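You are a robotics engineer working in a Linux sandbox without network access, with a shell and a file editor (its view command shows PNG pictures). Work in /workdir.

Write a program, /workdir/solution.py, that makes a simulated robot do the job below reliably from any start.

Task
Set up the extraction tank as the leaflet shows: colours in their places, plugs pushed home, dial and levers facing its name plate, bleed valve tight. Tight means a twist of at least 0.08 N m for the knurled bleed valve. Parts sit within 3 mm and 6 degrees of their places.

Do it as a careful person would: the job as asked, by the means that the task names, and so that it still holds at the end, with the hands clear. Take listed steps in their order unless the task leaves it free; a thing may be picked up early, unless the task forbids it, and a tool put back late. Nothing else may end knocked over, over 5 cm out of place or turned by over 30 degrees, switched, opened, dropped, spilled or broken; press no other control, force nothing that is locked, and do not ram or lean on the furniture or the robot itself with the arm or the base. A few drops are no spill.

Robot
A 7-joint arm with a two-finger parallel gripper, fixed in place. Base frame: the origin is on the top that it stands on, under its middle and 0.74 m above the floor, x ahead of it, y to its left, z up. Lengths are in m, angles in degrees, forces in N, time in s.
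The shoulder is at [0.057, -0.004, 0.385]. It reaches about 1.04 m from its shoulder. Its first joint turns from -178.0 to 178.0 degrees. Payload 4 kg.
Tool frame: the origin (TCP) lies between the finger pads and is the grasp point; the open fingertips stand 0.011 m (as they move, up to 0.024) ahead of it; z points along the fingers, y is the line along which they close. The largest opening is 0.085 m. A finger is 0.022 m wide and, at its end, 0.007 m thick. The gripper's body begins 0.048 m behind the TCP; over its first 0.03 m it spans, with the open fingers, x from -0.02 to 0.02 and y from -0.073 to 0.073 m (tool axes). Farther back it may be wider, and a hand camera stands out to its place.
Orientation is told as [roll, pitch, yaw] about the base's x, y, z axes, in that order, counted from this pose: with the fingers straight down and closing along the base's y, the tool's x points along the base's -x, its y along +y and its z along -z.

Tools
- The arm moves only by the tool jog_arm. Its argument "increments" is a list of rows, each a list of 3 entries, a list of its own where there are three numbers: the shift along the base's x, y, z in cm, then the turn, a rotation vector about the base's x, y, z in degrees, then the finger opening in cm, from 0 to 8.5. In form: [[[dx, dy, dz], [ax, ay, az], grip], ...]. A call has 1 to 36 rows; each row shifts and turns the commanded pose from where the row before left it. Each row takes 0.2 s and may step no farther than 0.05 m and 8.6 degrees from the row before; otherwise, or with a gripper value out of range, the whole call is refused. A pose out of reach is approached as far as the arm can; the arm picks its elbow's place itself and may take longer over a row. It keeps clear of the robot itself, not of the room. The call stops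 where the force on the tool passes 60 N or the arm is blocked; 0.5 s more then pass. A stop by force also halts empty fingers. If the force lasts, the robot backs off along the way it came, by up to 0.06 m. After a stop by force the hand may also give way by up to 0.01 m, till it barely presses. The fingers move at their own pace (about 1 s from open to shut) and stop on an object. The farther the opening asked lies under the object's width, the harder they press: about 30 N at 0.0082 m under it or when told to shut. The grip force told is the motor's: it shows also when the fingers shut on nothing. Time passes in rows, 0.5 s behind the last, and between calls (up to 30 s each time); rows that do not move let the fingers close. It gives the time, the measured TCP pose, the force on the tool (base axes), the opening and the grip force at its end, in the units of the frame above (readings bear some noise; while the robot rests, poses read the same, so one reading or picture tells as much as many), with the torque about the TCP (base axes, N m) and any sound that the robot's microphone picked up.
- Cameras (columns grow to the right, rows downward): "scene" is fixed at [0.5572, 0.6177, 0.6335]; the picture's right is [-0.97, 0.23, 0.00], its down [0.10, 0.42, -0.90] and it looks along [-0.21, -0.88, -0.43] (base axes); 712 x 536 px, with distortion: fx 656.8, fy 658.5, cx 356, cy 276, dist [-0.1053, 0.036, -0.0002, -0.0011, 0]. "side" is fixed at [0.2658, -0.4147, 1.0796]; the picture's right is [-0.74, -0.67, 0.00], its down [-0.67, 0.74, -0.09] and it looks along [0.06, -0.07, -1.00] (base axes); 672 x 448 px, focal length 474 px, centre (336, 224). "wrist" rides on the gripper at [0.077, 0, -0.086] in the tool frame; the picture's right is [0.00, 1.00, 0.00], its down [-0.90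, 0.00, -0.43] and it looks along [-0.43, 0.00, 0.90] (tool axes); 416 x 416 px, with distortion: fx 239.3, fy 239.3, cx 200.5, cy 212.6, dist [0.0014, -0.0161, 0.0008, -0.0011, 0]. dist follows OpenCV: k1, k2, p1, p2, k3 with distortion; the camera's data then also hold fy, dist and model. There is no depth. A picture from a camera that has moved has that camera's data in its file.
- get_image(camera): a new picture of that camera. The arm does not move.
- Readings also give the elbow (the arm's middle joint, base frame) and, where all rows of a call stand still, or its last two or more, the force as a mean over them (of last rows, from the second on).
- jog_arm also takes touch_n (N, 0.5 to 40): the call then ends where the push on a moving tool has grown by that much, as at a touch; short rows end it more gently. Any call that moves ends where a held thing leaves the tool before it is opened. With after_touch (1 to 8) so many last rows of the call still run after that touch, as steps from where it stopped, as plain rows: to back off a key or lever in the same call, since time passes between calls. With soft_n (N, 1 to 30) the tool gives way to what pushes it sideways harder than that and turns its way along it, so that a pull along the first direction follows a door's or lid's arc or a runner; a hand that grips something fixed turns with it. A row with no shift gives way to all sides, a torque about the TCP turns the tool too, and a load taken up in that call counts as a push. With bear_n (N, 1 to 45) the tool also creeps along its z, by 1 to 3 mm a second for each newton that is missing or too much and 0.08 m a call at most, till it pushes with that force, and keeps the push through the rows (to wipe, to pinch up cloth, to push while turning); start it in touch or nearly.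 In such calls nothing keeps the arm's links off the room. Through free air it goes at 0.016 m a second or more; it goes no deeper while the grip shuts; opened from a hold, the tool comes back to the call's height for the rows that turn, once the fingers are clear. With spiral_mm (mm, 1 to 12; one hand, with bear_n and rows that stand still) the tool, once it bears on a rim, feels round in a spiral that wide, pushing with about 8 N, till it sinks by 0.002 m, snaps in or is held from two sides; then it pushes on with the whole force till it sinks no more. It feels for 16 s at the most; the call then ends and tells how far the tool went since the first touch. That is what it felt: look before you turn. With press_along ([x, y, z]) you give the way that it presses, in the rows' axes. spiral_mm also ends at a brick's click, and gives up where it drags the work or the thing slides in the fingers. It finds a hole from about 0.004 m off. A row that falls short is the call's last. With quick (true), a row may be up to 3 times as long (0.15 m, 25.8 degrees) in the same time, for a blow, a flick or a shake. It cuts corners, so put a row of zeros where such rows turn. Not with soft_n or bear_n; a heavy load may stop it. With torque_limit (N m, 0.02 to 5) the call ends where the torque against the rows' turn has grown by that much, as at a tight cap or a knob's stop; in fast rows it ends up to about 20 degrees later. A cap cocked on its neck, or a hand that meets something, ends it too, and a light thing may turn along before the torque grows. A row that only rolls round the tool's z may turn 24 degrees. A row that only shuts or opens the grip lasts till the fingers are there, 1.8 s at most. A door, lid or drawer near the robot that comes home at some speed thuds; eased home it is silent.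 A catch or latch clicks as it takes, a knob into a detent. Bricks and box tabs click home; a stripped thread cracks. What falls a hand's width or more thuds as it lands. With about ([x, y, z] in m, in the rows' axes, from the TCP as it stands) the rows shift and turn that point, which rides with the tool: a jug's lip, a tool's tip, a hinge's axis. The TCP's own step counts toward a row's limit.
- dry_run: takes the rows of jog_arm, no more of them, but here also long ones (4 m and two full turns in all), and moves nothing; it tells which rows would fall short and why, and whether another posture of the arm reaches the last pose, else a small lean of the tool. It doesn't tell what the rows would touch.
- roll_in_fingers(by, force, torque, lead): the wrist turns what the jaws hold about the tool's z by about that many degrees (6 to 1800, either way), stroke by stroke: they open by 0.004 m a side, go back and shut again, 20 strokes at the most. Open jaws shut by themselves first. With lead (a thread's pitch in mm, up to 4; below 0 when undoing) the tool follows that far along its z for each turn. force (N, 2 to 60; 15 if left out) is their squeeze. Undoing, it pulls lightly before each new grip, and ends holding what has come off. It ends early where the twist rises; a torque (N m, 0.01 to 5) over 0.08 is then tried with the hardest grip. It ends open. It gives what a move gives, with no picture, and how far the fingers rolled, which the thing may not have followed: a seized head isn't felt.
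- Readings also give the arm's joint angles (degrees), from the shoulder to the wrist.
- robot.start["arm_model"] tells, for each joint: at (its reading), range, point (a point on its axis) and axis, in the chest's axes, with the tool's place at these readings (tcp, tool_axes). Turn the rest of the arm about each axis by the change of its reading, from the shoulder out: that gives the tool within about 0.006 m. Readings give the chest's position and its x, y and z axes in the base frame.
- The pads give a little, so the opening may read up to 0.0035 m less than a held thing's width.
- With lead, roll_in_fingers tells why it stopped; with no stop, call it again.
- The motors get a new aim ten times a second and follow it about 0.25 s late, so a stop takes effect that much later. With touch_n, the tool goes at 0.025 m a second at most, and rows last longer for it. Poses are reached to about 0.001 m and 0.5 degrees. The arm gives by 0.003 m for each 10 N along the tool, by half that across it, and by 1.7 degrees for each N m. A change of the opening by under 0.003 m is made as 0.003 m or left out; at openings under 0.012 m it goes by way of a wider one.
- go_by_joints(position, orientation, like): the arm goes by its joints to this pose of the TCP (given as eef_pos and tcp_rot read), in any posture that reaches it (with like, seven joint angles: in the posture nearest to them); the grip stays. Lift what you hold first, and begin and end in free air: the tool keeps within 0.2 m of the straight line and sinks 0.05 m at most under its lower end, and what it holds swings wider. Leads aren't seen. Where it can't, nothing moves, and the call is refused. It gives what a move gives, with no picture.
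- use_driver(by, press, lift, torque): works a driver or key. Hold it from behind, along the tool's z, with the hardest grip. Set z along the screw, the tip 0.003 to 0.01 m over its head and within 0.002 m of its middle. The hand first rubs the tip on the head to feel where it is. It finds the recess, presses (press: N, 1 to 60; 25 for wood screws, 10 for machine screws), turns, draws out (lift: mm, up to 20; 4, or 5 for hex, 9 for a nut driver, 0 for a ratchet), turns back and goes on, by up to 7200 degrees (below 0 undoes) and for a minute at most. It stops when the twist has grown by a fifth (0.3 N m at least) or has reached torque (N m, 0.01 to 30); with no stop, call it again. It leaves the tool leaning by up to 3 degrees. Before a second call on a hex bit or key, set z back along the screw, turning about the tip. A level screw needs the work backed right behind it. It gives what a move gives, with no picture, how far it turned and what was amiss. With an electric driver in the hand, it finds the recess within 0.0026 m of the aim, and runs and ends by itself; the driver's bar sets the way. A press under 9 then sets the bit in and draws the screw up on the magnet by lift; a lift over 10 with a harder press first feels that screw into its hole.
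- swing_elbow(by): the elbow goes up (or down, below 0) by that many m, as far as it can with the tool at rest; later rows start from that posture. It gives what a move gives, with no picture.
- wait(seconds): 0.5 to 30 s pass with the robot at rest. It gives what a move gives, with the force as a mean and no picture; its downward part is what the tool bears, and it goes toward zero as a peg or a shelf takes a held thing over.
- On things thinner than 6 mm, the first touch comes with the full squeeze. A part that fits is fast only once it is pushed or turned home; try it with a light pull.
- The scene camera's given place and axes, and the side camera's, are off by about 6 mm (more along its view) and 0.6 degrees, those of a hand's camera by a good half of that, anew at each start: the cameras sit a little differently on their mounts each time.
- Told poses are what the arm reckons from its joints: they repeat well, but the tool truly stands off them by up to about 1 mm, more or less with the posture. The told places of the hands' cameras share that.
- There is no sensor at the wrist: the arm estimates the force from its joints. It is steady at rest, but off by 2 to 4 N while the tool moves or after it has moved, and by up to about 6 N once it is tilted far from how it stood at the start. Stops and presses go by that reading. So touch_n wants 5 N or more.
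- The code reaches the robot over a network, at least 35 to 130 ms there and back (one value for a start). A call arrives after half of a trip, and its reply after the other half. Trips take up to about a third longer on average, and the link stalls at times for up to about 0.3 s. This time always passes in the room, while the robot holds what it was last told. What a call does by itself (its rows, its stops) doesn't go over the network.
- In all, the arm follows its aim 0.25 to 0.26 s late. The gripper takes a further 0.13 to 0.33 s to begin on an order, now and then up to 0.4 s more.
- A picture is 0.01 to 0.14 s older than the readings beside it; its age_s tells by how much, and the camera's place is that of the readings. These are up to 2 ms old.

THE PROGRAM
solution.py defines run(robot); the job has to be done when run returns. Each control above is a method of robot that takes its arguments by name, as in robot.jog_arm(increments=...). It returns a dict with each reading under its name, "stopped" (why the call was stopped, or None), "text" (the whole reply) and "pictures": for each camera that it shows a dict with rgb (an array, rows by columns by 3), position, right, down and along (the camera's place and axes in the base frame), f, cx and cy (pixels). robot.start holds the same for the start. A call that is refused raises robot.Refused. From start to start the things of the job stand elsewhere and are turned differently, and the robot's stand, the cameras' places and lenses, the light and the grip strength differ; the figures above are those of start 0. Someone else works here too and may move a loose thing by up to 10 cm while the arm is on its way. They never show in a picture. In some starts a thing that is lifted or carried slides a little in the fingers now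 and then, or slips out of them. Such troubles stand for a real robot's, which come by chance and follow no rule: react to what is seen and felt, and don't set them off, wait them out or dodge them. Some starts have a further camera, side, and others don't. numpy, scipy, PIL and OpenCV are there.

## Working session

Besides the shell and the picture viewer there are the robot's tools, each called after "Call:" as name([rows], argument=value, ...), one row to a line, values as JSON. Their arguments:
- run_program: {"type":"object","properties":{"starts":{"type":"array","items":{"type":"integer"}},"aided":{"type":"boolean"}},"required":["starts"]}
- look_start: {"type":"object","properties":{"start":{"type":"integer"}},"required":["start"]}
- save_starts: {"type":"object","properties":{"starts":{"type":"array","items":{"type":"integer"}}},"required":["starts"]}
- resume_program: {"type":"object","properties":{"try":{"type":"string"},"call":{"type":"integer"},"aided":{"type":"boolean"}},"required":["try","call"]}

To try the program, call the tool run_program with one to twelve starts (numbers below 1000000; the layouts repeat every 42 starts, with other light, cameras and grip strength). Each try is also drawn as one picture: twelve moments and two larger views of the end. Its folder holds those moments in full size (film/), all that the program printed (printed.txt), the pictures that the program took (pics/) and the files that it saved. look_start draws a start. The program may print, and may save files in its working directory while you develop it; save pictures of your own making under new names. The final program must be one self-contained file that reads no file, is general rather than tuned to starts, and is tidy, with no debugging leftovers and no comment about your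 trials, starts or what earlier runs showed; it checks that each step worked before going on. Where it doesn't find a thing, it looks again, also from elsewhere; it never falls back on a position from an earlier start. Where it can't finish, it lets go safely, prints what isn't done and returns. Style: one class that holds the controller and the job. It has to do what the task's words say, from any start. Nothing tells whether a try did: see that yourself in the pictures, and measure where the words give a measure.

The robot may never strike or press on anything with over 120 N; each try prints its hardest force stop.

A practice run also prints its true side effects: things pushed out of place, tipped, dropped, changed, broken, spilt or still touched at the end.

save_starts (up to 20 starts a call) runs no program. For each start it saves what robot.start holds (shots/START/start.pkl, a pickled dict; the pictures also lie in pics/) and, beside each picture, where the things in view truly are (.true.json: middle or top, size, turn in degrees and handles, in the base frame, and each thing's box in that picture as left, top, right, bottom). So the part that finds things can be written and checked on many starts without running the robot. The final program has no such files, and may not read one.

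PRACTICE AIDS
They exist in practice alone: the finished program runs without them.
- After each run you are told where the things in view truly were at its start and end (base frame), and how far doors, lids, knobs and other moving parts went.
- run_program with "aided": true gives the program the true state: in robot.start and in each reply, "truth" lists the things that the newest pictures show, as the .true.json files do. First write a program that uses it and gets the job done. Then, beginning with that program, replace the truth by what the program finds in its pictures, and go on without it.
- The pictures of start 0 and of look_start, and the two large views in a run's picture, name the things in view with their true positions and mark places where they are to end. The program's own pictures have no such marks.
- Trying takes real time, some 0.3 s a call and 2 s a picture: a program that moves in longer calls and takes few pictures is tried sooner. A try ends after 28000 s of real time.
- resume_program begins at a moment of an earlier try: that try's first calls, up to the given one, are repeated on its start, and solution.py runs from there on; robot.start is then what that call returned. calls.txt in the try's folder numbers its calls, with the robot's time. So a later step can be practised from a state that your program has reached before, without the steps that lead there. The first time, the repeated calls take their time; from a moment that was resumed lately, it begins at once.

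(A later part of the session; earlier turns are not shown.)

Call:
run_program(starts=[210,241,242,243,248,249,250,251,235,5003,77712,900020], aided=false)

```text
start 210: the program ran to its end; ended at 1695 s after 724 calls; force stops 0; side effects: none; picture: runs/045_start210/film.png
truly, at the start (base frame, m): extraction tank middle [0.31, -0.461, 0.036], turned -169.0 degrees; white tube rack middle [0.351, -0.745, 0.021], turned 112.0 degrees; teal tank lid middle [0.208, -0.817, 0.021], turned -70.0 degrees; red collection tube middle [0.17, -0.27, 0.031], turned 90.0 degrees; yellow collection tube middle [0.125, -0.293, 0.025], turned -65.0 degrees; blue collection tube middle [0.17, -0.32, 0.031], turned 90.0 degrees; vacuum gauge middle [0.34, -0.31, 0.043], turned 90.0 degrees; knurled bleed valve middle [0.34, -0.23, 0.024], turned 90.0 degrees; white stopcock middle [0.116, -0.335, 0.006], turned -50.0 degrees; red sorbent cartridge middle [0.201, -0.142, 0.01], turned -92.0 degrees; white stopcock middle [0.103, -0.241, 0.006], turned -164.0 degrees; yellow sorbent cartridge middle [0.367, -0.163, 0.01], turned 92.0 degrees; white stopcock middle [0.311, -0.165, 0.006], turned 72.0 degrees; blue sorbent cartridge middle [0.28, -0.157, 0.012], turned 9.0 degrees; cartridge board middle [0.255, -0.27, 0.012], turned 90.0 degrees; leaflet middle [-0.059, -0.524, 0.133], turned 97.0 degrees
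truly, at the end (base frame, m): extraction tank middle [0.31, -0.461, 0.036], turned -169.0 degrees; white tube rack middle [0.309, -0.462, 0.025], turned -169.0 degrees; teal tank lid middle [0.31, -0.462, 0.08], turned -169.0 degrees; red collection tube middle [0.354, -0.453, 0.039], turned 83.0 degrees; yellow collection tube middle [0.31, -0.462, 0.039], turned -73.0 degrees; blue collection tube middle [0.265, -0.471, 0.039], turned 87.0 degrees; vacuum gauge middle [0.381, -0.482, 0.118], turned -169.0 degrees; knurled bleed valve middle [0.251, -0.506, 0.099], turned 95.0 degrees; white stopcock middle [0.354, -0.448, 0.104], turned -170.0 degrees; red sorbent cartridge middle [0.356, -0.454, 0.148], turned -84.0 degrees; white stopcock middle [0.309, -0.456, 0.104], turned -170.0 degrees; yellow sorbent cartridge middle [0.31, -0.462, 0.148], turned 72.0 degrees; white stopcock middle [0.264, -0.465, 0.104], turned -169.0 degrees; blue sorbent cartridge middle [0.264, -0.471, 0.148], turned -11.0 degrees; cartridge board middle [0.255, -0.269, 0.012], turned 90.0 degrees; lid board middle [0.284, -0.73, 0.003], turned 96.0 degrees
The extraction tank is set up.

start 241: the program ran to its end; ended at 1561 s after 757 calls; force stops 0; side effects: none; picture: runs/045_start241/film.png
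truly, at the start (base frame, m): extraction tank middle [0.67, -0.137, 0.036], turned 50.0 degrees; white tube rack middle [0.954, -0.264, 0.021], turned 40.0 degrees; teal tank lid middle [0.81, -0.355, 0.021], turned -58.0 degrees; red collection tube middle [0.408, -0.042, 0.025], turned -146.0 degrees; yellow collection tube middle [0.351, -0.004, 0.009], turned -46.0 degrees; blue collection tube middle [0.441, -0.078, 0.025], turned 151.0 degrees; vacuum gauge middle [0.601, 0.092, 0.043], turned 135.0 degrees; knurled bleed valve middle [0.544, 0.149, 0.024], turned 135.0 degrees; white stopcock middle [0.631, 0.138, 0.006], turned -66.0 degrees; red sorbent cartridge middle [0.465, 0.174, 0.012], turned 170.0 degrees; white stopcock middle [0.355, 0.048, 0.006], turned 49.0 degrees; yellow sorbent cartridge middle [0.513, 0.231, 0.01], turned -88.0 degrees; white stopcock middle [0.398, 0.091, 0.006], turned 163.0 degrees; blue sorbent cartridge middle [0.493, 0.041, 0.047], turned 135.0 degrees; leaflet middle [0.345, -0.318, 0.133], turned 140.0 degrees; cartridge board middle [0.513, 0.06, 0.012], turned 135.0 degrees
truly, at the end (base frame, m): extraction tank middle [0.67, -0.137, 0.036], turned 50.0 degrees; white tube rack middle [0.669, -0.137, 0.025], turned -130.0 degrees; teal tank lid middle [0.67, -0.136, 0.08], turned 50.0 degrees; red collection tube middle [0.64, -0.172, 0.039], turned -140.0 degrees; yellow collection tube middle [0.669, -0.137, 0.039], turned -29.0 degrees; blue collection tube middle [0.698, -0.101, 0.039], turned 158.0 degrees; vacuum gauge middle [0.602, -0.166, 0.118], turned 50.0 degrees; knurled bleed valve middle [0.686, -0.064, 0.099], turned 136.0 degrees; white stopcock middle [0.704, -0.104, 0.104], turned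 51.0 degrees; red sorbent cartridge middle [0.64, -0.173, 0.148], turned 73.0 degrees; white stopcock middle [0.645, -0.175, 0.104], turned 51.0 degrees; yellow sorbent cartridge middle [0.67, -0.136, 0.148], turned -86.0 degrees; white stopcock middle [0.674, -0.14, 0.104], turned 51.0 degrees; blue sorbent cartridge middle [0.699, -0.101, 0.148], turned 142.0 degrees; lid board middle [0.862, -0.263, 0.003], turned 128.0 degrees; leaflet middle [0.345, -0.318, 0.133], turned 140.0 degrees
The extraction tank is set up.

start 242: the program ran to its end; ended at 1561 s after 717 calls; force stops 0; side effects: none; picture: runs/045_start242/film.png
truly, at the start (base frame, m): extraction tank middle [0.604, -0.166, 0.036], turned 100.0 degrees; white tube rack middle [0.865, -0.278, 0.021], turned 119.0 degrees; teal tank lid middle [0.79, -0.37, 0.021], turned -60.0 degrees; red collection tube middle [0.417, -0.035, 0.031], turned 135.0 degrees; yellow collection tube middle [0.374, 0.055, 0.025], turned 80.0 degrees; blue collection tube middle [0.352, -0.078, 0.009], turned -47.0 degrees; vacuum gauge middle [0.596, 0.094, 0.014], turned -157.0 degrees; knurled bleed valve middle [0.509, 0.113, 0.024], turned 135.0 degrees; white stopcock middle [0.526, 0.003, 0.029], turned -45.0 degrees; red sorbent cartridge middle [0.422, 0.04, 0.047], turned 135.0 degrees; white stopcock middle [0.389, -0.101, 0.006], turned -40.0 degrees; yellow sorbent cartridge middle [0.33, 0.021, 0.01], turned 158.0 degrees; white stopcock middle [0.492, 0.165, 0.008], turned 142.0 degrees; blue sorbent cartridge middle [0.356, 0.168, 0.01], turned -178.0 degrees; leaflet middle [0.359, -0.315, 0.133], turned 143.0 degrees
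truly, at the end (base frame, m): extraction tank middle [0.604, -0.166, 0.036], turned 100.0 degrees; white tube rack middle [0.603, -0.166, 0.025], turned 100.0 degrees; teal tank lid middle [0.605, -0.166, 0.08], turned 100.0 degrees; red collection tube middle [0.612, -0.212, 0.039], turned 132.0 degrees; yellow collection tube middle [0.604, -0.167, 0.039], turned 79.0 degrees; blue collection tube middle [0.595, -0.121, 0.039], turned -19.0 degrees; vacuum gauge middle [0.584, -0.237, 0.118], turned 100.0 degrees; knurled bleed valve middle [0.561, -0.107, 0.099], turned 141.0 degrees; white stopcock middle [0.611, -0.165, 0.104], turned 101.0 degrees; red sorbent cartridge middle [0.613, -0.212, 0.148], turned 122.0 degrees; white stopcock middle [0.619, -0.211, 0.104], turned 99.0 degrees; yellow sorbent cartridge middle [0.606, -0.166, 0.148], turned 162.0 degrees; white stopcock middle [0.603, -0.12, 0.104], turned 100.0 degrees; blue sorbent cartridge middle [0.597, -0.121, 0.147], turned 158.0 degrees; cartridge board middle [0.478, 0.023, 0.012], turned 135.0 degrees; leaflet middle [0.359, -0.315, 0.133], turned 143.0 degrees
The extraction tank is set up.

start 243: the program ran to its end; ended at 1531 s after 717 calls; force stops 0; side effects: none; picture: runs/045_start243/film.png
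truly, at the start (base frame, m): extraction tank middle [0.241, -0.586, 0.036], turned -167.0 degrees; white tube rack middle [0.27, -0.78, 0.021], turned 90.0 degrees; teal tank lid middle [0.101, -0.829, 0.021], turned 98.0 degrees; red collection tube middle [0.081, -0.206, 0.009], turned 5.0 degrees; yellow collection tube middle [0.226, -0.21, 0.009], turned 180.0 degrees; blue collection tube middle [0.12, -0.37, 0.031], turned 90.0 degrees; vacuum gauge middle [0.29, -0.36, 0.043], turned 90.0 degrees; knurled bleed valve middle [0.29, -0.28, 0.024], turned 90.0 degrees; white stopcock middle [0.224, -0.37, 0.029], turned -90.0 degrees; red sorbent cartridge middle [0.129, -0.226, 0.014], turned -8.0 degrees; white stopcock middle [0.066, -0.285, 0.006], turned -30.0 degrees; yellow sorbent cartridge middle [0.069, -0.373, 0.01], turned -174.0 degrees; white stopcock middle [0.272, -0.21, 0.006], turned 61.0 degrees; blue sorbent cartridge middle [0.337, -0.367, 0.01], turned 5.0 degrees; cartridge board middle [0.205, -0.32, 0.012], turned 90.0 degrees
truly, at the end (base frame, m): extraction tank middle [0.241, -0.587, 0.036], turned -167.0 degrees; white tube rack middle [0.242, -0.585, 0.025], turned 13.0 degrees; teal tank lid middle [0.242, -0.587, 0.08], turned -167.0 degrees; red collection tube middle [0.288, -0.575, 0.039], turned -40.0 degrees; yellow collection tube middle [0.243, -0.586, 0.039], turned -48.0 degrees; blue collection tube middle [0.198, -0.596, 0.039], turned 92.0 degrees; vacuum gauge middle [0.314, -0.605, 0.118], turned -167.0 degrees; knurled bleed valve middle [0.185, -0.633, 0.099], turned 95.0 degrees; white stopcock middle [0.241, -0.581, 0.104], turned -167.0 degrees; red sorbent cartridge middle [0.288, -0.577, 0.148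], turned -155.0 degrees; white stopcock middle [0.286, -0.571, 0.104], turned -166.0 degrees; yellow sorbent cartridge middle [0.242, -0.587, 0.148], turned 18.0 degrees; white stopcock middle [0.196, -0.592, 0.104], turned -167.0 degrees; blue sorbent cartridge middle [0.198, -0.597, 0.148], turned 10.0 degrees; cartridge board middle [0.204, -0.32, 0.012], turned 90.0 degrees; lid board middle [0.205, -0.78, 0.003], turned 90.0 degrees
The extraction tank is set up.

start 248: the program ran to its end; ended at 1597 s after 758 calls; force stops 0; side effects: none; picture: runs/045_start248/film.png
truly, at the start (base frame, m): extraction tank middle [0.696, -0.14, 0.036], turned -146.0 degrees; white tube rack middle [0.903, -0.262, 0.021], turned 66.0 degrees; teal tank lid middle [0.757, -0.396, 0.021], turned -53.0 degrees; red collection tube middle [0.417, -0.035, 0.031], turned 135.0 degrees; yellow collection tube middle [0.382, 0.0, 0.031], turned 135.0 degrees; blue collection tube middle [0.453, -0.071, 0.031], turned 135.0 degrees; vacuum gauge middle [0.566, 0.057, 0.043], turned 135.0 degrees; knurled bleed valve middle [0.509, 0.113, 0.024], turned 135.0 degrees; white stopcock middle [0.503, 0.186, 0.006], turned -88.0 degrees; red sorbent cartridge middle [0.32, -0.027, 0.01], turned -140.0 degrees; white stopcock middle [0.411, -0.107, 0.006], turned -107.0 degrees; yellow sorbent cartridge middle [0.372, 0.082, 0.01], turned 172.0 degrees; white stopcock middle [0.441, 0.112, 0.008], turned 133.0 degrees; blue sorbent cartridge middle [0.374, -0.079, 0.01], turned -81.0 degrees; cartridge board middle [0.477, 0.025, 0.012], turned 135.0 degrees
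truly, at the end (base frame, m): extraction tank middle [0.697, -0.14, 0.036], turned -146.0 degrees; white tube rack middle [0.696, -0.14, 0.025], turned 33.0 degrees; teal tank lid middle [0.696, -0.141, 0.08], turned -147.0 degrees; red collection tube middle [0.734, -0.115, 0.039], turned 139.0 degrees; yellow collection tube middle [0.696, -0.141, 0.039], turned 136.0 degrees; blue collection tube middle [0.658, -0.165, 0.039], turned 139.0 degrees; vacuum gauge middle [0.77, -0.132, 0.118], turned -146.0 degrees; knurled bleed valve middle [0.66, -0.205, 0.099], turned 135.0 degrees; white stopcock middle [0.693, -0.136, 0.104], turned -147.0 degrees; red sorbent cartridge middle [0.735, -0.115, 0.148], turned -115.0 degrees; white stopcock middle [0.732, -0.111, 0.104], turned -149.0 degrees; yellow sorbent cartridge middle [0.697, -0.141, 0.148], turned 153.0 degrees; white stopcock middle [0.655, -0.162, 0.104], turned -147.0 degrees; blue sorbent cartridge middle [0.658, -0.166, 0.148], turned -109.0 degrees; cartridge board middle [0.476, 0.024, 0.012], turned 135.0 degrees; lid board middle [0.806, -0.297, 0.003], turned 131.0 degrees
The extraction tank is set up.

start 249: the program ran to its end; ended at 1957 s after 857 calls; force stops 0; side effects: none; picture: runs/045_start249/film.png
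truly, at the start (base frame, m): extraction tank middle [0.622, -0.175, 0.036], turned 73.0 degrees; white tube rack middle [0.855, -0.289, 0.021], turned 121.0 degrees; teal tank lid middle [0.753, -0.351, 0.021], turned 121.0 degrees; red collection tube middle [0.511, 0.193, 0.009], turned -29.0 degrees; yellow collection tube middle [0.39, -0.089, 0.025], turned -71.0 degrees; blue collection tube middle [0.36, -0.063, 0.025], turned -82.0 degrees; vacuum gauge middle [0.324, -0.019, 0.013], turned 57.0 degrees; knurled bleed valve middle [0.509, 0.113, 0.024], turned 135.0 degrees; white stopcock middle [0.6, 0.081, 0.008], turned 54.0 degrees; red sorbent cartridge middle [0.435, -0.015, 0.046], turned -120.0 degrees; white stopcock middle [0.417, 0.125, 0.006], turned 120.0 degrees; yellow sorbent cartridge middle [0.493, -0.03, 0.047], turned 135.0 degrees; white stopcock middle [0.401, 0.089, 0.006], turned -90.0 degrees; blue sorbent cartridge middle [0.345, 0.027, 0.01], turned -92.0 degrees; cartridge board middle [0.477, 0.025, 0.012], turned 135.0 degrees; leaflet middle [0.403, -0.297, 0.133], turned 134.0 degrees
truly, at the end (base frame, m): extraction tank middle [0.622, -0.175, 0.036], turned 73.0 degrees; white tube rack middle [0.622, -0.175, 0.025], turned 73.0 degrees; teal tank lid middle [0.622, -0.175, 0.08], turned 72.0 degrees; red collection tube middle [0.608, -0.219, 0.039], turned 2.0 degrees; yellow collection tube middle [0.621, -0.174, 0.039], turned -65.0 degrees; blue collection tube middle [0.636, -0.131, 0.039], turned -87.0 degrees; vacuum gauge middle [0.571, -0.228, 0.118], turned 72.0 degrees; knurled bleed valve middle [0.611, -0.102, 0.099], turned 134.0 degrees; white stopcock middle [0.628, -0.177, 0.104], turned 73.0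 degrees; red sorbent cartridge middle [0.609, -0.219, 0.148], turned 180.0 degrees; white stopcock middle [0.642, -0.133, 0.104], turned 73.0 degrees; yellow sorbent cartridge middle [0.623, -0.175, 0.148], turned 136.0 degrees; white stopcock middle [0.614, -0.221, 0.104], turned 73.0 degrees; blue sorbent cartridge middle [0.637, -0.131, 0.148], turned 117.0 degrees; cartridge board middle [0.477, 0.025, 0.012], turned 135.0 degrees; leaflet middle [0.403, -0.297, 0.133], turned 134.0 degrees
The extraction tank is set up.

start 250: the program ran to its end; ended at 1517 s after 700 calls; force stops 0; side effects: none; picture: runs/045_start250/film.png
truly, at the start (base frame, m): extraction tank middle [0.612, -0.129, 0.036], turned -157.0 degrees; white tube rack middle [0.873, -0.329, 0.021], turned -50.0 degrees; teal tank lid middle [0.719, -0.408, 0.021], turned 150.0 degrees; red collection tube middle [0.317, -0.073, 0.025], turned -59.0 degrees; yellow collection tube middle [0.346, -0.035, 0.031], turned 135.0 degrees; blue collection tube middle [0.313, 0.016, 0.025], turned -178.0 degrees; vacuum gauge middle [0.565, 0.068, 0.013], turned 29.0 degrees; knurled bleed valve middle [0.474, 0.078, 0.024], turned 135.0 degrees; white stopcock middle [0.358, -0.099, 0.012], turned -92.0 degrees; red sorbent cartridge middle [0.42, 0.122, 0.01], turned -28.0 degrees; white stopcock middle [0.456, 0.003, 0.029], turned -45.0 degrees; yellow sorbent cartridge middle [0.35, -0.211, 0.01], turned -123.0 degrees; white stopcock middle [0.367, 0.051, 0.007], turned -161.0 degrees; blue sorbent cartridge middle [0.422, -0.03, 0.047], turned 135.0 degrees; leaflet middle [0.31, -0.343, 0.133], turned 142.0 degrees
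truly, at the end (base frame, m): extraction tank middle [0.612, -0.129, 0.036], turned -157.0 degrees; white tube rack middle [0.612, -0.13, 0.025], turned -157.0 degrees; teal tank lid middle [0.611, -0.13, 0.08], turned -158.0 degrees; red collection tube middle [0.655, -0.112, 0.039], turned -55.0 degrees; yellow collection tube middle [0.613, -0.13, 0.039], turned 136.0 degrees; blue collection tube middle [0.57, -0.147, 0.039], turned -164.0 degrees; vacuum gauge middle [0.685, -0.135, 0.118], turned -158.0 degrees; knurled bleed valve middle [0.563, -0.185, 0.099], turned 134.0 degrees; white stopcock middle [0.609, -0.124, 0.104], turned -155.0 degrees; red sorbent cartridge middle [0.654, -0.112, 0.148], turned 66.0 degrees; white stopcock middle [0.567, -0.142, 0.104], turned -157.0 degrees; yellow sorbent cartridge middle [0.612, -0.129, 0.148], turned -167.0 degrees; white stopcock middle [0.652, -0.107, 0.104], turned -160.0 degrees; blue sorbent cartridge middle [0.569, -0.147, 0.148], turned 134.0 degrees; cartridge board middle [0.442, -0.01, 0.012], turned 135.0 degrees; lid board middle [0.767, -0.332, 0.003], turned 134.0 degrees
The extraction tank is set up.

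start 251: the program ran to its end; ended at 1363 s after 652 calls; force stops 0; side effects: none; picture: runs/045_start251/film.png
truly, at the start (base frame, m): extraction tank middle [0.548, -0.2, 0.036], turned -34.0 degrees; white tube rack middle [0.87, -0.388, 0.021], turned -27.0 degrees; teal tank lid middle [0.703, -0.417, 0.021], turned 133.0 degrees; red collection tube middle [0.405, 0.088, 0.025], turned -93.0 degrees; yellow collection tube middle [0.541, 0.003, 0.025], turned -28.0 degrees; blue collection tube middle [0.257, -0.063, 0.025], turned -59.0 degrees; vacuum gauge middle [0.495, -0.014, 0.043], turned 135.0 degrees; knurled bleed valve middle [0.438, 0.043, 0.024], turned 135.0 degrees; white stopcock middle [0.362, 0.061, 0.006], turned 66.0 degrees; red sorbent cartridge middle [0.351, -0.03, 0.047], turned 135.0 degrees; white stopcock middle [0.327, -0.16, 0.007], turned -173.0 degrees; yellow sorbent cartridge middle [0.277, 0.004, 0.01], turned 120.0 degrees; white stopcock middle [0.385, 0.003, 0.029], turned -45.0 degrees; blue sorbent cartridge middle [0.395, -0.116, 0.046], turned -107.0 degrees; leaflet middle [0.317, -0.364, 0.133], turned 138.0 degrees; cartridge board middle [0.407, -0.046, 0.012], turned 135.0 degrees
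truly, at the end (base frame, m): extraction tank middle [0.548, -0.2, 0.036], turned -34.0 degrees; white tube rack middle [0.548, -0.199, 0.025], turned -34.0 degrees; teal tank lid middle [0.548, -0.199, 0.08], turned -34.0 degrees; red collection tube middle [0.509, -0.174, 0.039], turned -95.0 degrees; yellow collection tube middle [0.548, -0.198, 0.039], turned -30.0 degrees; blue collection tube middle [0.586, -0.224, 0.039], turned -53.0 degrees; vacuum gauge middle [0.511, -0.135, 0.118], turned -33.0 degrees; knurled bleed valve middle [0.621, -0.208, 0.099], turned 137.0 degrees; white stopcock middle [0.545, -0.204, 0.104], turned -33.0 degrees; red sorbent cartridge middle [0.511, -0.173, 0.148], turned 119.0 degrees; white stopcock middle [0.507, -0.178, 0.104], turned -34.0 degrees; yellow sorbent cartridge middle [0.548, -0.199, 0.148], turned 149.0 degrees; white stopcock middle [0.583, -0.229, 0.104], turned -34.0 degrees; blue sorbent cartridge middle [0.586, -0.224, 0.148], turned -107.0 degrees; leaflet middle [0.317, -0.364, 0.133], turned 138.0 degrees; cartridge board middle [0.406, -0.046, 0.012], turned 135.0 degrees
The extraction tank is set up.

start 235: the program ran to its end; ended at 1573 s after 698 calls; force stops 0; side effects: none; picture: runs/045_start235/film.png
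truly, at the start (base frame, m): extraction tank middle [0.588, 0.351, 0.036], turned 76.0 degrees; white tube rack middle [0.855, 0.372, 0.021], turned 174.0 degrees; teal tank lid middle [0.843, 0.252, 0.021], turned 174.0 degrees; red collection tube middle [0.341, 0.175, 0.025], turned 15.0 degrees; yellow collection tube middle [0.302, 0.164, 0.025], turned 104.0 degrees; blue collection tube middle [0.42, 0.22, 0.031], turned -180.0 degrees; vacuum gauge middle [0.287, 0.443, 0.013], turned -85.0 degrees; knurled bleed valve middle [0.33, 0.39, 0.024], turned -180.0 degrees; white stopcock middle [0.428, 0.248, 0.027], turned 94.0 degrees; red sorbent cartridge middle [0.274, 0.225, 0.013], turned 161.0 degrees; white stopcock middle [0.25, 0.16, 0.006], turned 136.0 degrees; yellow sorbent cartridge middle [0.234, 0.379, 0.01], turned -25.0 degrees; white stopcock middle [0.264, 0.259, 0.006], turned -166.0 degrees; blue sorbent cartridge middle [0.411, 0.129, 0.01], turned -62.0 degrees; cartridge board middle [0.37, 0.305, 0.012], turned -180.0 degrees
truly, at the end (base frame, m): extraction tank middle [0.588, 0.351, 0.036], turned 76.0 degrees; white tube rack middle [0.589, 0.351, 0.025], turned 76.0 degrees; teal tank lid middle [0.588, 0.352, 0.08], turned 76.0 degrees; red collection tube middle [0.578, 0.307, 0.039], turned 19.0 degrees; yellow collection tube middle [0.59, 0.352, 0.039], turned 104.0 degrees; blue collection tube middle [0.601, 0.397, 0.039], turned 180.0 degrees; vacuum gauge middle [0.54, 0.295, 0.118], turned 76.0 degrees; knurled bleed valve middle [0.572, 0.424, 0.099], turned -172.0 degrees; white stopcock middle [0.582, 0.306, 0.104], turned 76.0 degrees; red sorbent cartridge middle [0.577, 0.307, 0.148], turned -15.0 degrees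; white stopcock middle [0.605, 0.395, 0.104], turned 75.0 degrees; yellow sorbent cartridge middle [0.588, 0.351, 0.148], turned 63.0 degrees; white stopcock middle [0.594, 0.35, 0.104], turned 76.0 degrees; blue sorbent cartridge middle [0.6, 0.396, 0.148], turned -41.0 degrees; lid board middle [0.849, 0.307, 0.003], turned 174.0 degrees; cartridge board middle [0.37, 0.305, 0.012], turned 180.0 degrees
The extraction tank is set up.

start 5003: the program ran to its end; ended at 1958 s after 840 calls; force stops 0; side effects: none; picture: runs/045_start5003/film.png
truly, at the start (base frame, m): extraction tank middle [0.737, -0.154, 0.036], turned 45.0 degrees; white tube rack middle [0.945, -0.354, 0.021], turned -40.0 degrees; teal tank lid middle [0.799, -0.392, 0.021], turned 131.0 degrees; red collection tube middle [0.453, -0.071, 0.031], turned 135.0 degrees; yellow collection tube middle [0.418, -0.099, 0.025], turned -142.0 degrees; blue collection tube middle [0.446, -0.152, 0.025], turned 59.0 degrees; vacuum gauge middle [0.631, 0.066, 0.013], turned 28.0 degrees; knurled bleed valve middle [0.544, 0.078, 0.024], turned 135.0 degrees; white stopcock middle [0.377, -0.009, 0.008], turned 170.0 degrees; red sorbent cartridge middle [0.35, -0.065, 0.012], turned 165.0 degrees; white stopcock middle [0.512, 0.13, 0.007], turned -172.0 degrees; yellow sorbent cartridge middle [0.528, -0.066, 0.047], turned 135.0 degrees; white stopcock middle [0.407, 0.028, 0.006], turned -124.0 degrees; blue sorbent cartridge middle [0.44, 0.104, 0.01], turned -45.0 degrees; cartridge board middle [0.513, -0.01, 0.012], turned 135.0 degrees
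truly, at the end (base frame, m): extraction tank middle [0.737, -0.154, 0.036], turned 45.0 degrees; white tube rack middle [0.737, -0.154, 0.025], turned 45.0 degrees; teal tank lid middle [0.738, -0.154, 0.08], turned 45.0 degrees; red collection tube middle [0.705, -0.186, 0.039], turned 143.0 degrees; yellow collection tube middle [0.737, -0.154, 0.039], turned -144.0 degrees; blue collection tube middle [0.77, -0.122, 0.039], turned 52.0 degrees; vacuum gauge middle [0.667, -0.177, 0.118], turned 45.0 degrees; knurled bleed valve middle [0.761, -0.084, 0.099], turned 140.0 degrees; white stopcock middle [0.774, -0.125, 0.104], turned 45.0 degrees; red sorbent cartridge middle [0.705, -0.186, 0.148], turned -127.0 degrees; white stopcock middle [0.709, -0.19, 0.104], turned 44.0 degrees; yellow sorbent cartridge middle [0.738, -0.154, 0.148], turned 148.0 degrees; white stopcock middle [0.742, -0.158, 0.104], turned 45.0 degrees; blue sorbent cartridge middle [0.771, -0.121, 0.147], turned -82.0 degrees; cartridge board middle [0.513, -0.01, 0.012], turned 135.0 degrees; lid board middle [0.841, -0.357, 0.003], turned 131.0 degrees
The extraction tank is set up.

start 77712: the program ran to its end; ended at 1603 s after 747 calls; force stops 0; side effects: none; picture: runs/045_start77712/film.png
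truly, at the start (base frame, m): extraction tank middle [0.62, -0.236, 0.036], turned -8.0 degrees; white tube rack middle [0.843, -0.349, 0.021], turned 131.0 degrees; teal tank lid middle [0.752, -0.428, 0.021], turned 131.0 degrees; red collection tube middle [0.276, -0.129, 0.009], turned -55.0 degrees; yellow collection tube middle [0.272, -0.11, 0.025], turned 24.0 degrees; blue collection tube middle [0.417, -0.177, 0.031], turned 135.0 degrees; vacuum gauge middle [0.36, -0.084, 0.041], turned 156.0 degrees; knurled bleed valve middle [0.474, 0.007, 0.024], turned 135.0 degrees; white stopcock middle [0.373, -0.008, 0.006], turned 139.0 degrees; red sorbent cartridge middle [0.376, -0.224, 0.012], turned 175.0 degrees; white stopcock middle [0.434, 0.056, 0.006], turned 155.0 degrees; yellow sorbent cartridge middle [0.458, -0.136, 0.047], turned 135.0 degrees; white stopcock middle [0.468, 0.087, 0.006], turned -52.0 degrees; blue sorbent cartridge middle [0.321, -0.183, 0.01], turned -151.0 degrees; cartridge board middle [0.442, -0.081, 0.012], turned 135.0 degrees; leaflet middle [0.335, -0.439, 0.133], turned 137.0 degrees
truly, at the end (base frame, m): extraction tank middle [0.62, -0.236, 0.036], turned -7.0 degrees; white tube rack middle [0.621, -0.235, 0.025], turned 172.0 degrees; teal tank lid middle [0.621, -0.236, 0.08], turned -8.0 degrees; red collection tube middle [0.576, -0.229, 0.039], turned 85.0 degrees; yellow collection tube middle [0.621, -0.236, 0.039], turned -31.0 degrees; vacuum gauge middle [0.56, -0.195, 0.118], turned -8.0 degrees; knurled bleed valve middle [0.691, -0.212, 0.099], turned 137.0 degrees; white stopcock middle [0.575, -0.236, 0.104], turned -8.0 degrees; red sorbent cartridge middle [0.575, -0.23, 0.148], turned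 -110.0 degrees; white stopcock middle [0.62, -0.242, 0.104], turned -8.0 degrees; yellow sorbent cartridge middle [0.621, -0.237, 0.148], turned 145.0 degrees; white stopcock middle [0.667, -0.248, 0.104], turned 7.0 degrees; blue sorbent cartridge middle [0.667, -0.243, 0.148], turned 9.0 degrees; leaflet middle [0.335, -0.439, 0.133], turned 137.0 degrees; lid board middle [0.794, -0.392, 0.003], turned 131.0 degrees; cartridge board middle [0.442, -0.082, 0.012], turned 135.0 degrees
The extraction tank is set up.

start 900020: the program ran to its end; ended at 1906 s after 809 calls; force stops 0; side effects: none; picture: runs/045_start900020/film.png
truly, at the start (base frame, m): extraction tank middle [0.585, 0.349, 0.036], turned 91.0 degrees; white tube rack middle [0.831, 0.437, 0.021], turned -178.0 degrees; teal tank lid middle [0.814, 0.29, 0.021], turned 1.0 degrees; red collection tube middle [0.374, 0.209, 0.025], turned -39.0 degrees; yellow collection tube middle [0.214, 0.207, 0.025], turned -128.0 degrees; blue collection tube middle [0.306, 0.225, 0.025], turned -5.0 degrees; vacuum gauge middle [0.373, 0.486, 0.014], turned -117.0 degrees; knurled bleed valve middle [0.28, 0.44, 0.024], turned 180.0 degrees; white stopcock middle [0.37, 0.374, 0.029], turned 0.0 degrees; red sorbent cartridge middle [0.278, 0.297, 0.046], turned -52.0 degrees; white stopcock middle [0.261, 0.491, 0.006], turned -153.0 degrees; yellow sorbent cartridge middle [0.37, 0.327, 0.047], turned 180.0 degrees; white stopcock middle [0.22, 0.286, 0.008], turned -137.0 degrees; blue sorbent cartridge middle [0.202, 0.409, 0.01], turned -155.0 degrees; cartridge board middle [0.32, 0.355, 0.012], turned -180.0 degrees
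truly, at the end (base frame, m): extraction tank middle [0.585, 0.349, 0.036], turned 91.0 degrees; white tube rack middle [0.584, 0.348, 0.025], turned 91.0 degrees; teal tank lid middle [0.586, 0.349, 0.08], turned 91.0 degrees; red collection tube middle [0.585, 0.302, 0.039], turned -39.0 degrees; yellow collection tube middle [0.584, 0.348, 0.039], turned -176.0 degrees; blue collection tube middle [0.583, 0.395, 0.039], turned 63.0 degrees; vacuum gauge middle [0.554, 0.283, 0.118], turned 91.0 degrees; knurled bleed valve middle [0.551, 0.415, 0.099], turned -168.0 degrees; white stopcock middle [0.591, 0.396, 0.104], turned 92.0 degrees; red sorbent cartridge middle [0.587, 0.303, 0.147], turned -149.0 degrees; white stopcock middle [0.592, 0.35, 0.104], turned 90.0 degrees; yellow sorbent cartridge middle [0.586, 0.35, 0.148], turned 174.0 degrees; white stopcock middle [0.592, 0.304, 0.104], turned 91.0 degrees; blue sorbent cartridge middle [0.585, 0.396, 0.148], turned 69.0 degrees; lid board middle [0.776, 0.335, 0.003], turned -173.0 degrees; cartridge board middle [0.32, 0.355, 0.012], turned 180.0 degrees
The extraction tank is set up.
```

```bash
cd /workdir; md5sum solution.py; ls runs/045_start77712; wc -l runs/045_start77712/calls.txt; cat runs/045_start77712/printed.txt; ls runs/045_start77712/pics | wc -l; wc -l src/*.py
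```

```text
302865fd4210bd2542883582257c2bdd  solution.py
calls.txt
film
film.png
pics
printed.txt
solution.py
747 runs/045_start77712/calls.txt
The extraction tank is set up.
344
   100 src/a_geom.py
   188 src/a_shape.py
    47 src/b_cam.py
   161 src/b_fit.py
   286 src/b_search.py
   148 src/c_kin.py
   141 src/c_parts.py
   247 src/c_plan.py
   182 src/d_motion.py
   307 src/e_see.py
   449 src/f_job.py
  2256 total
```

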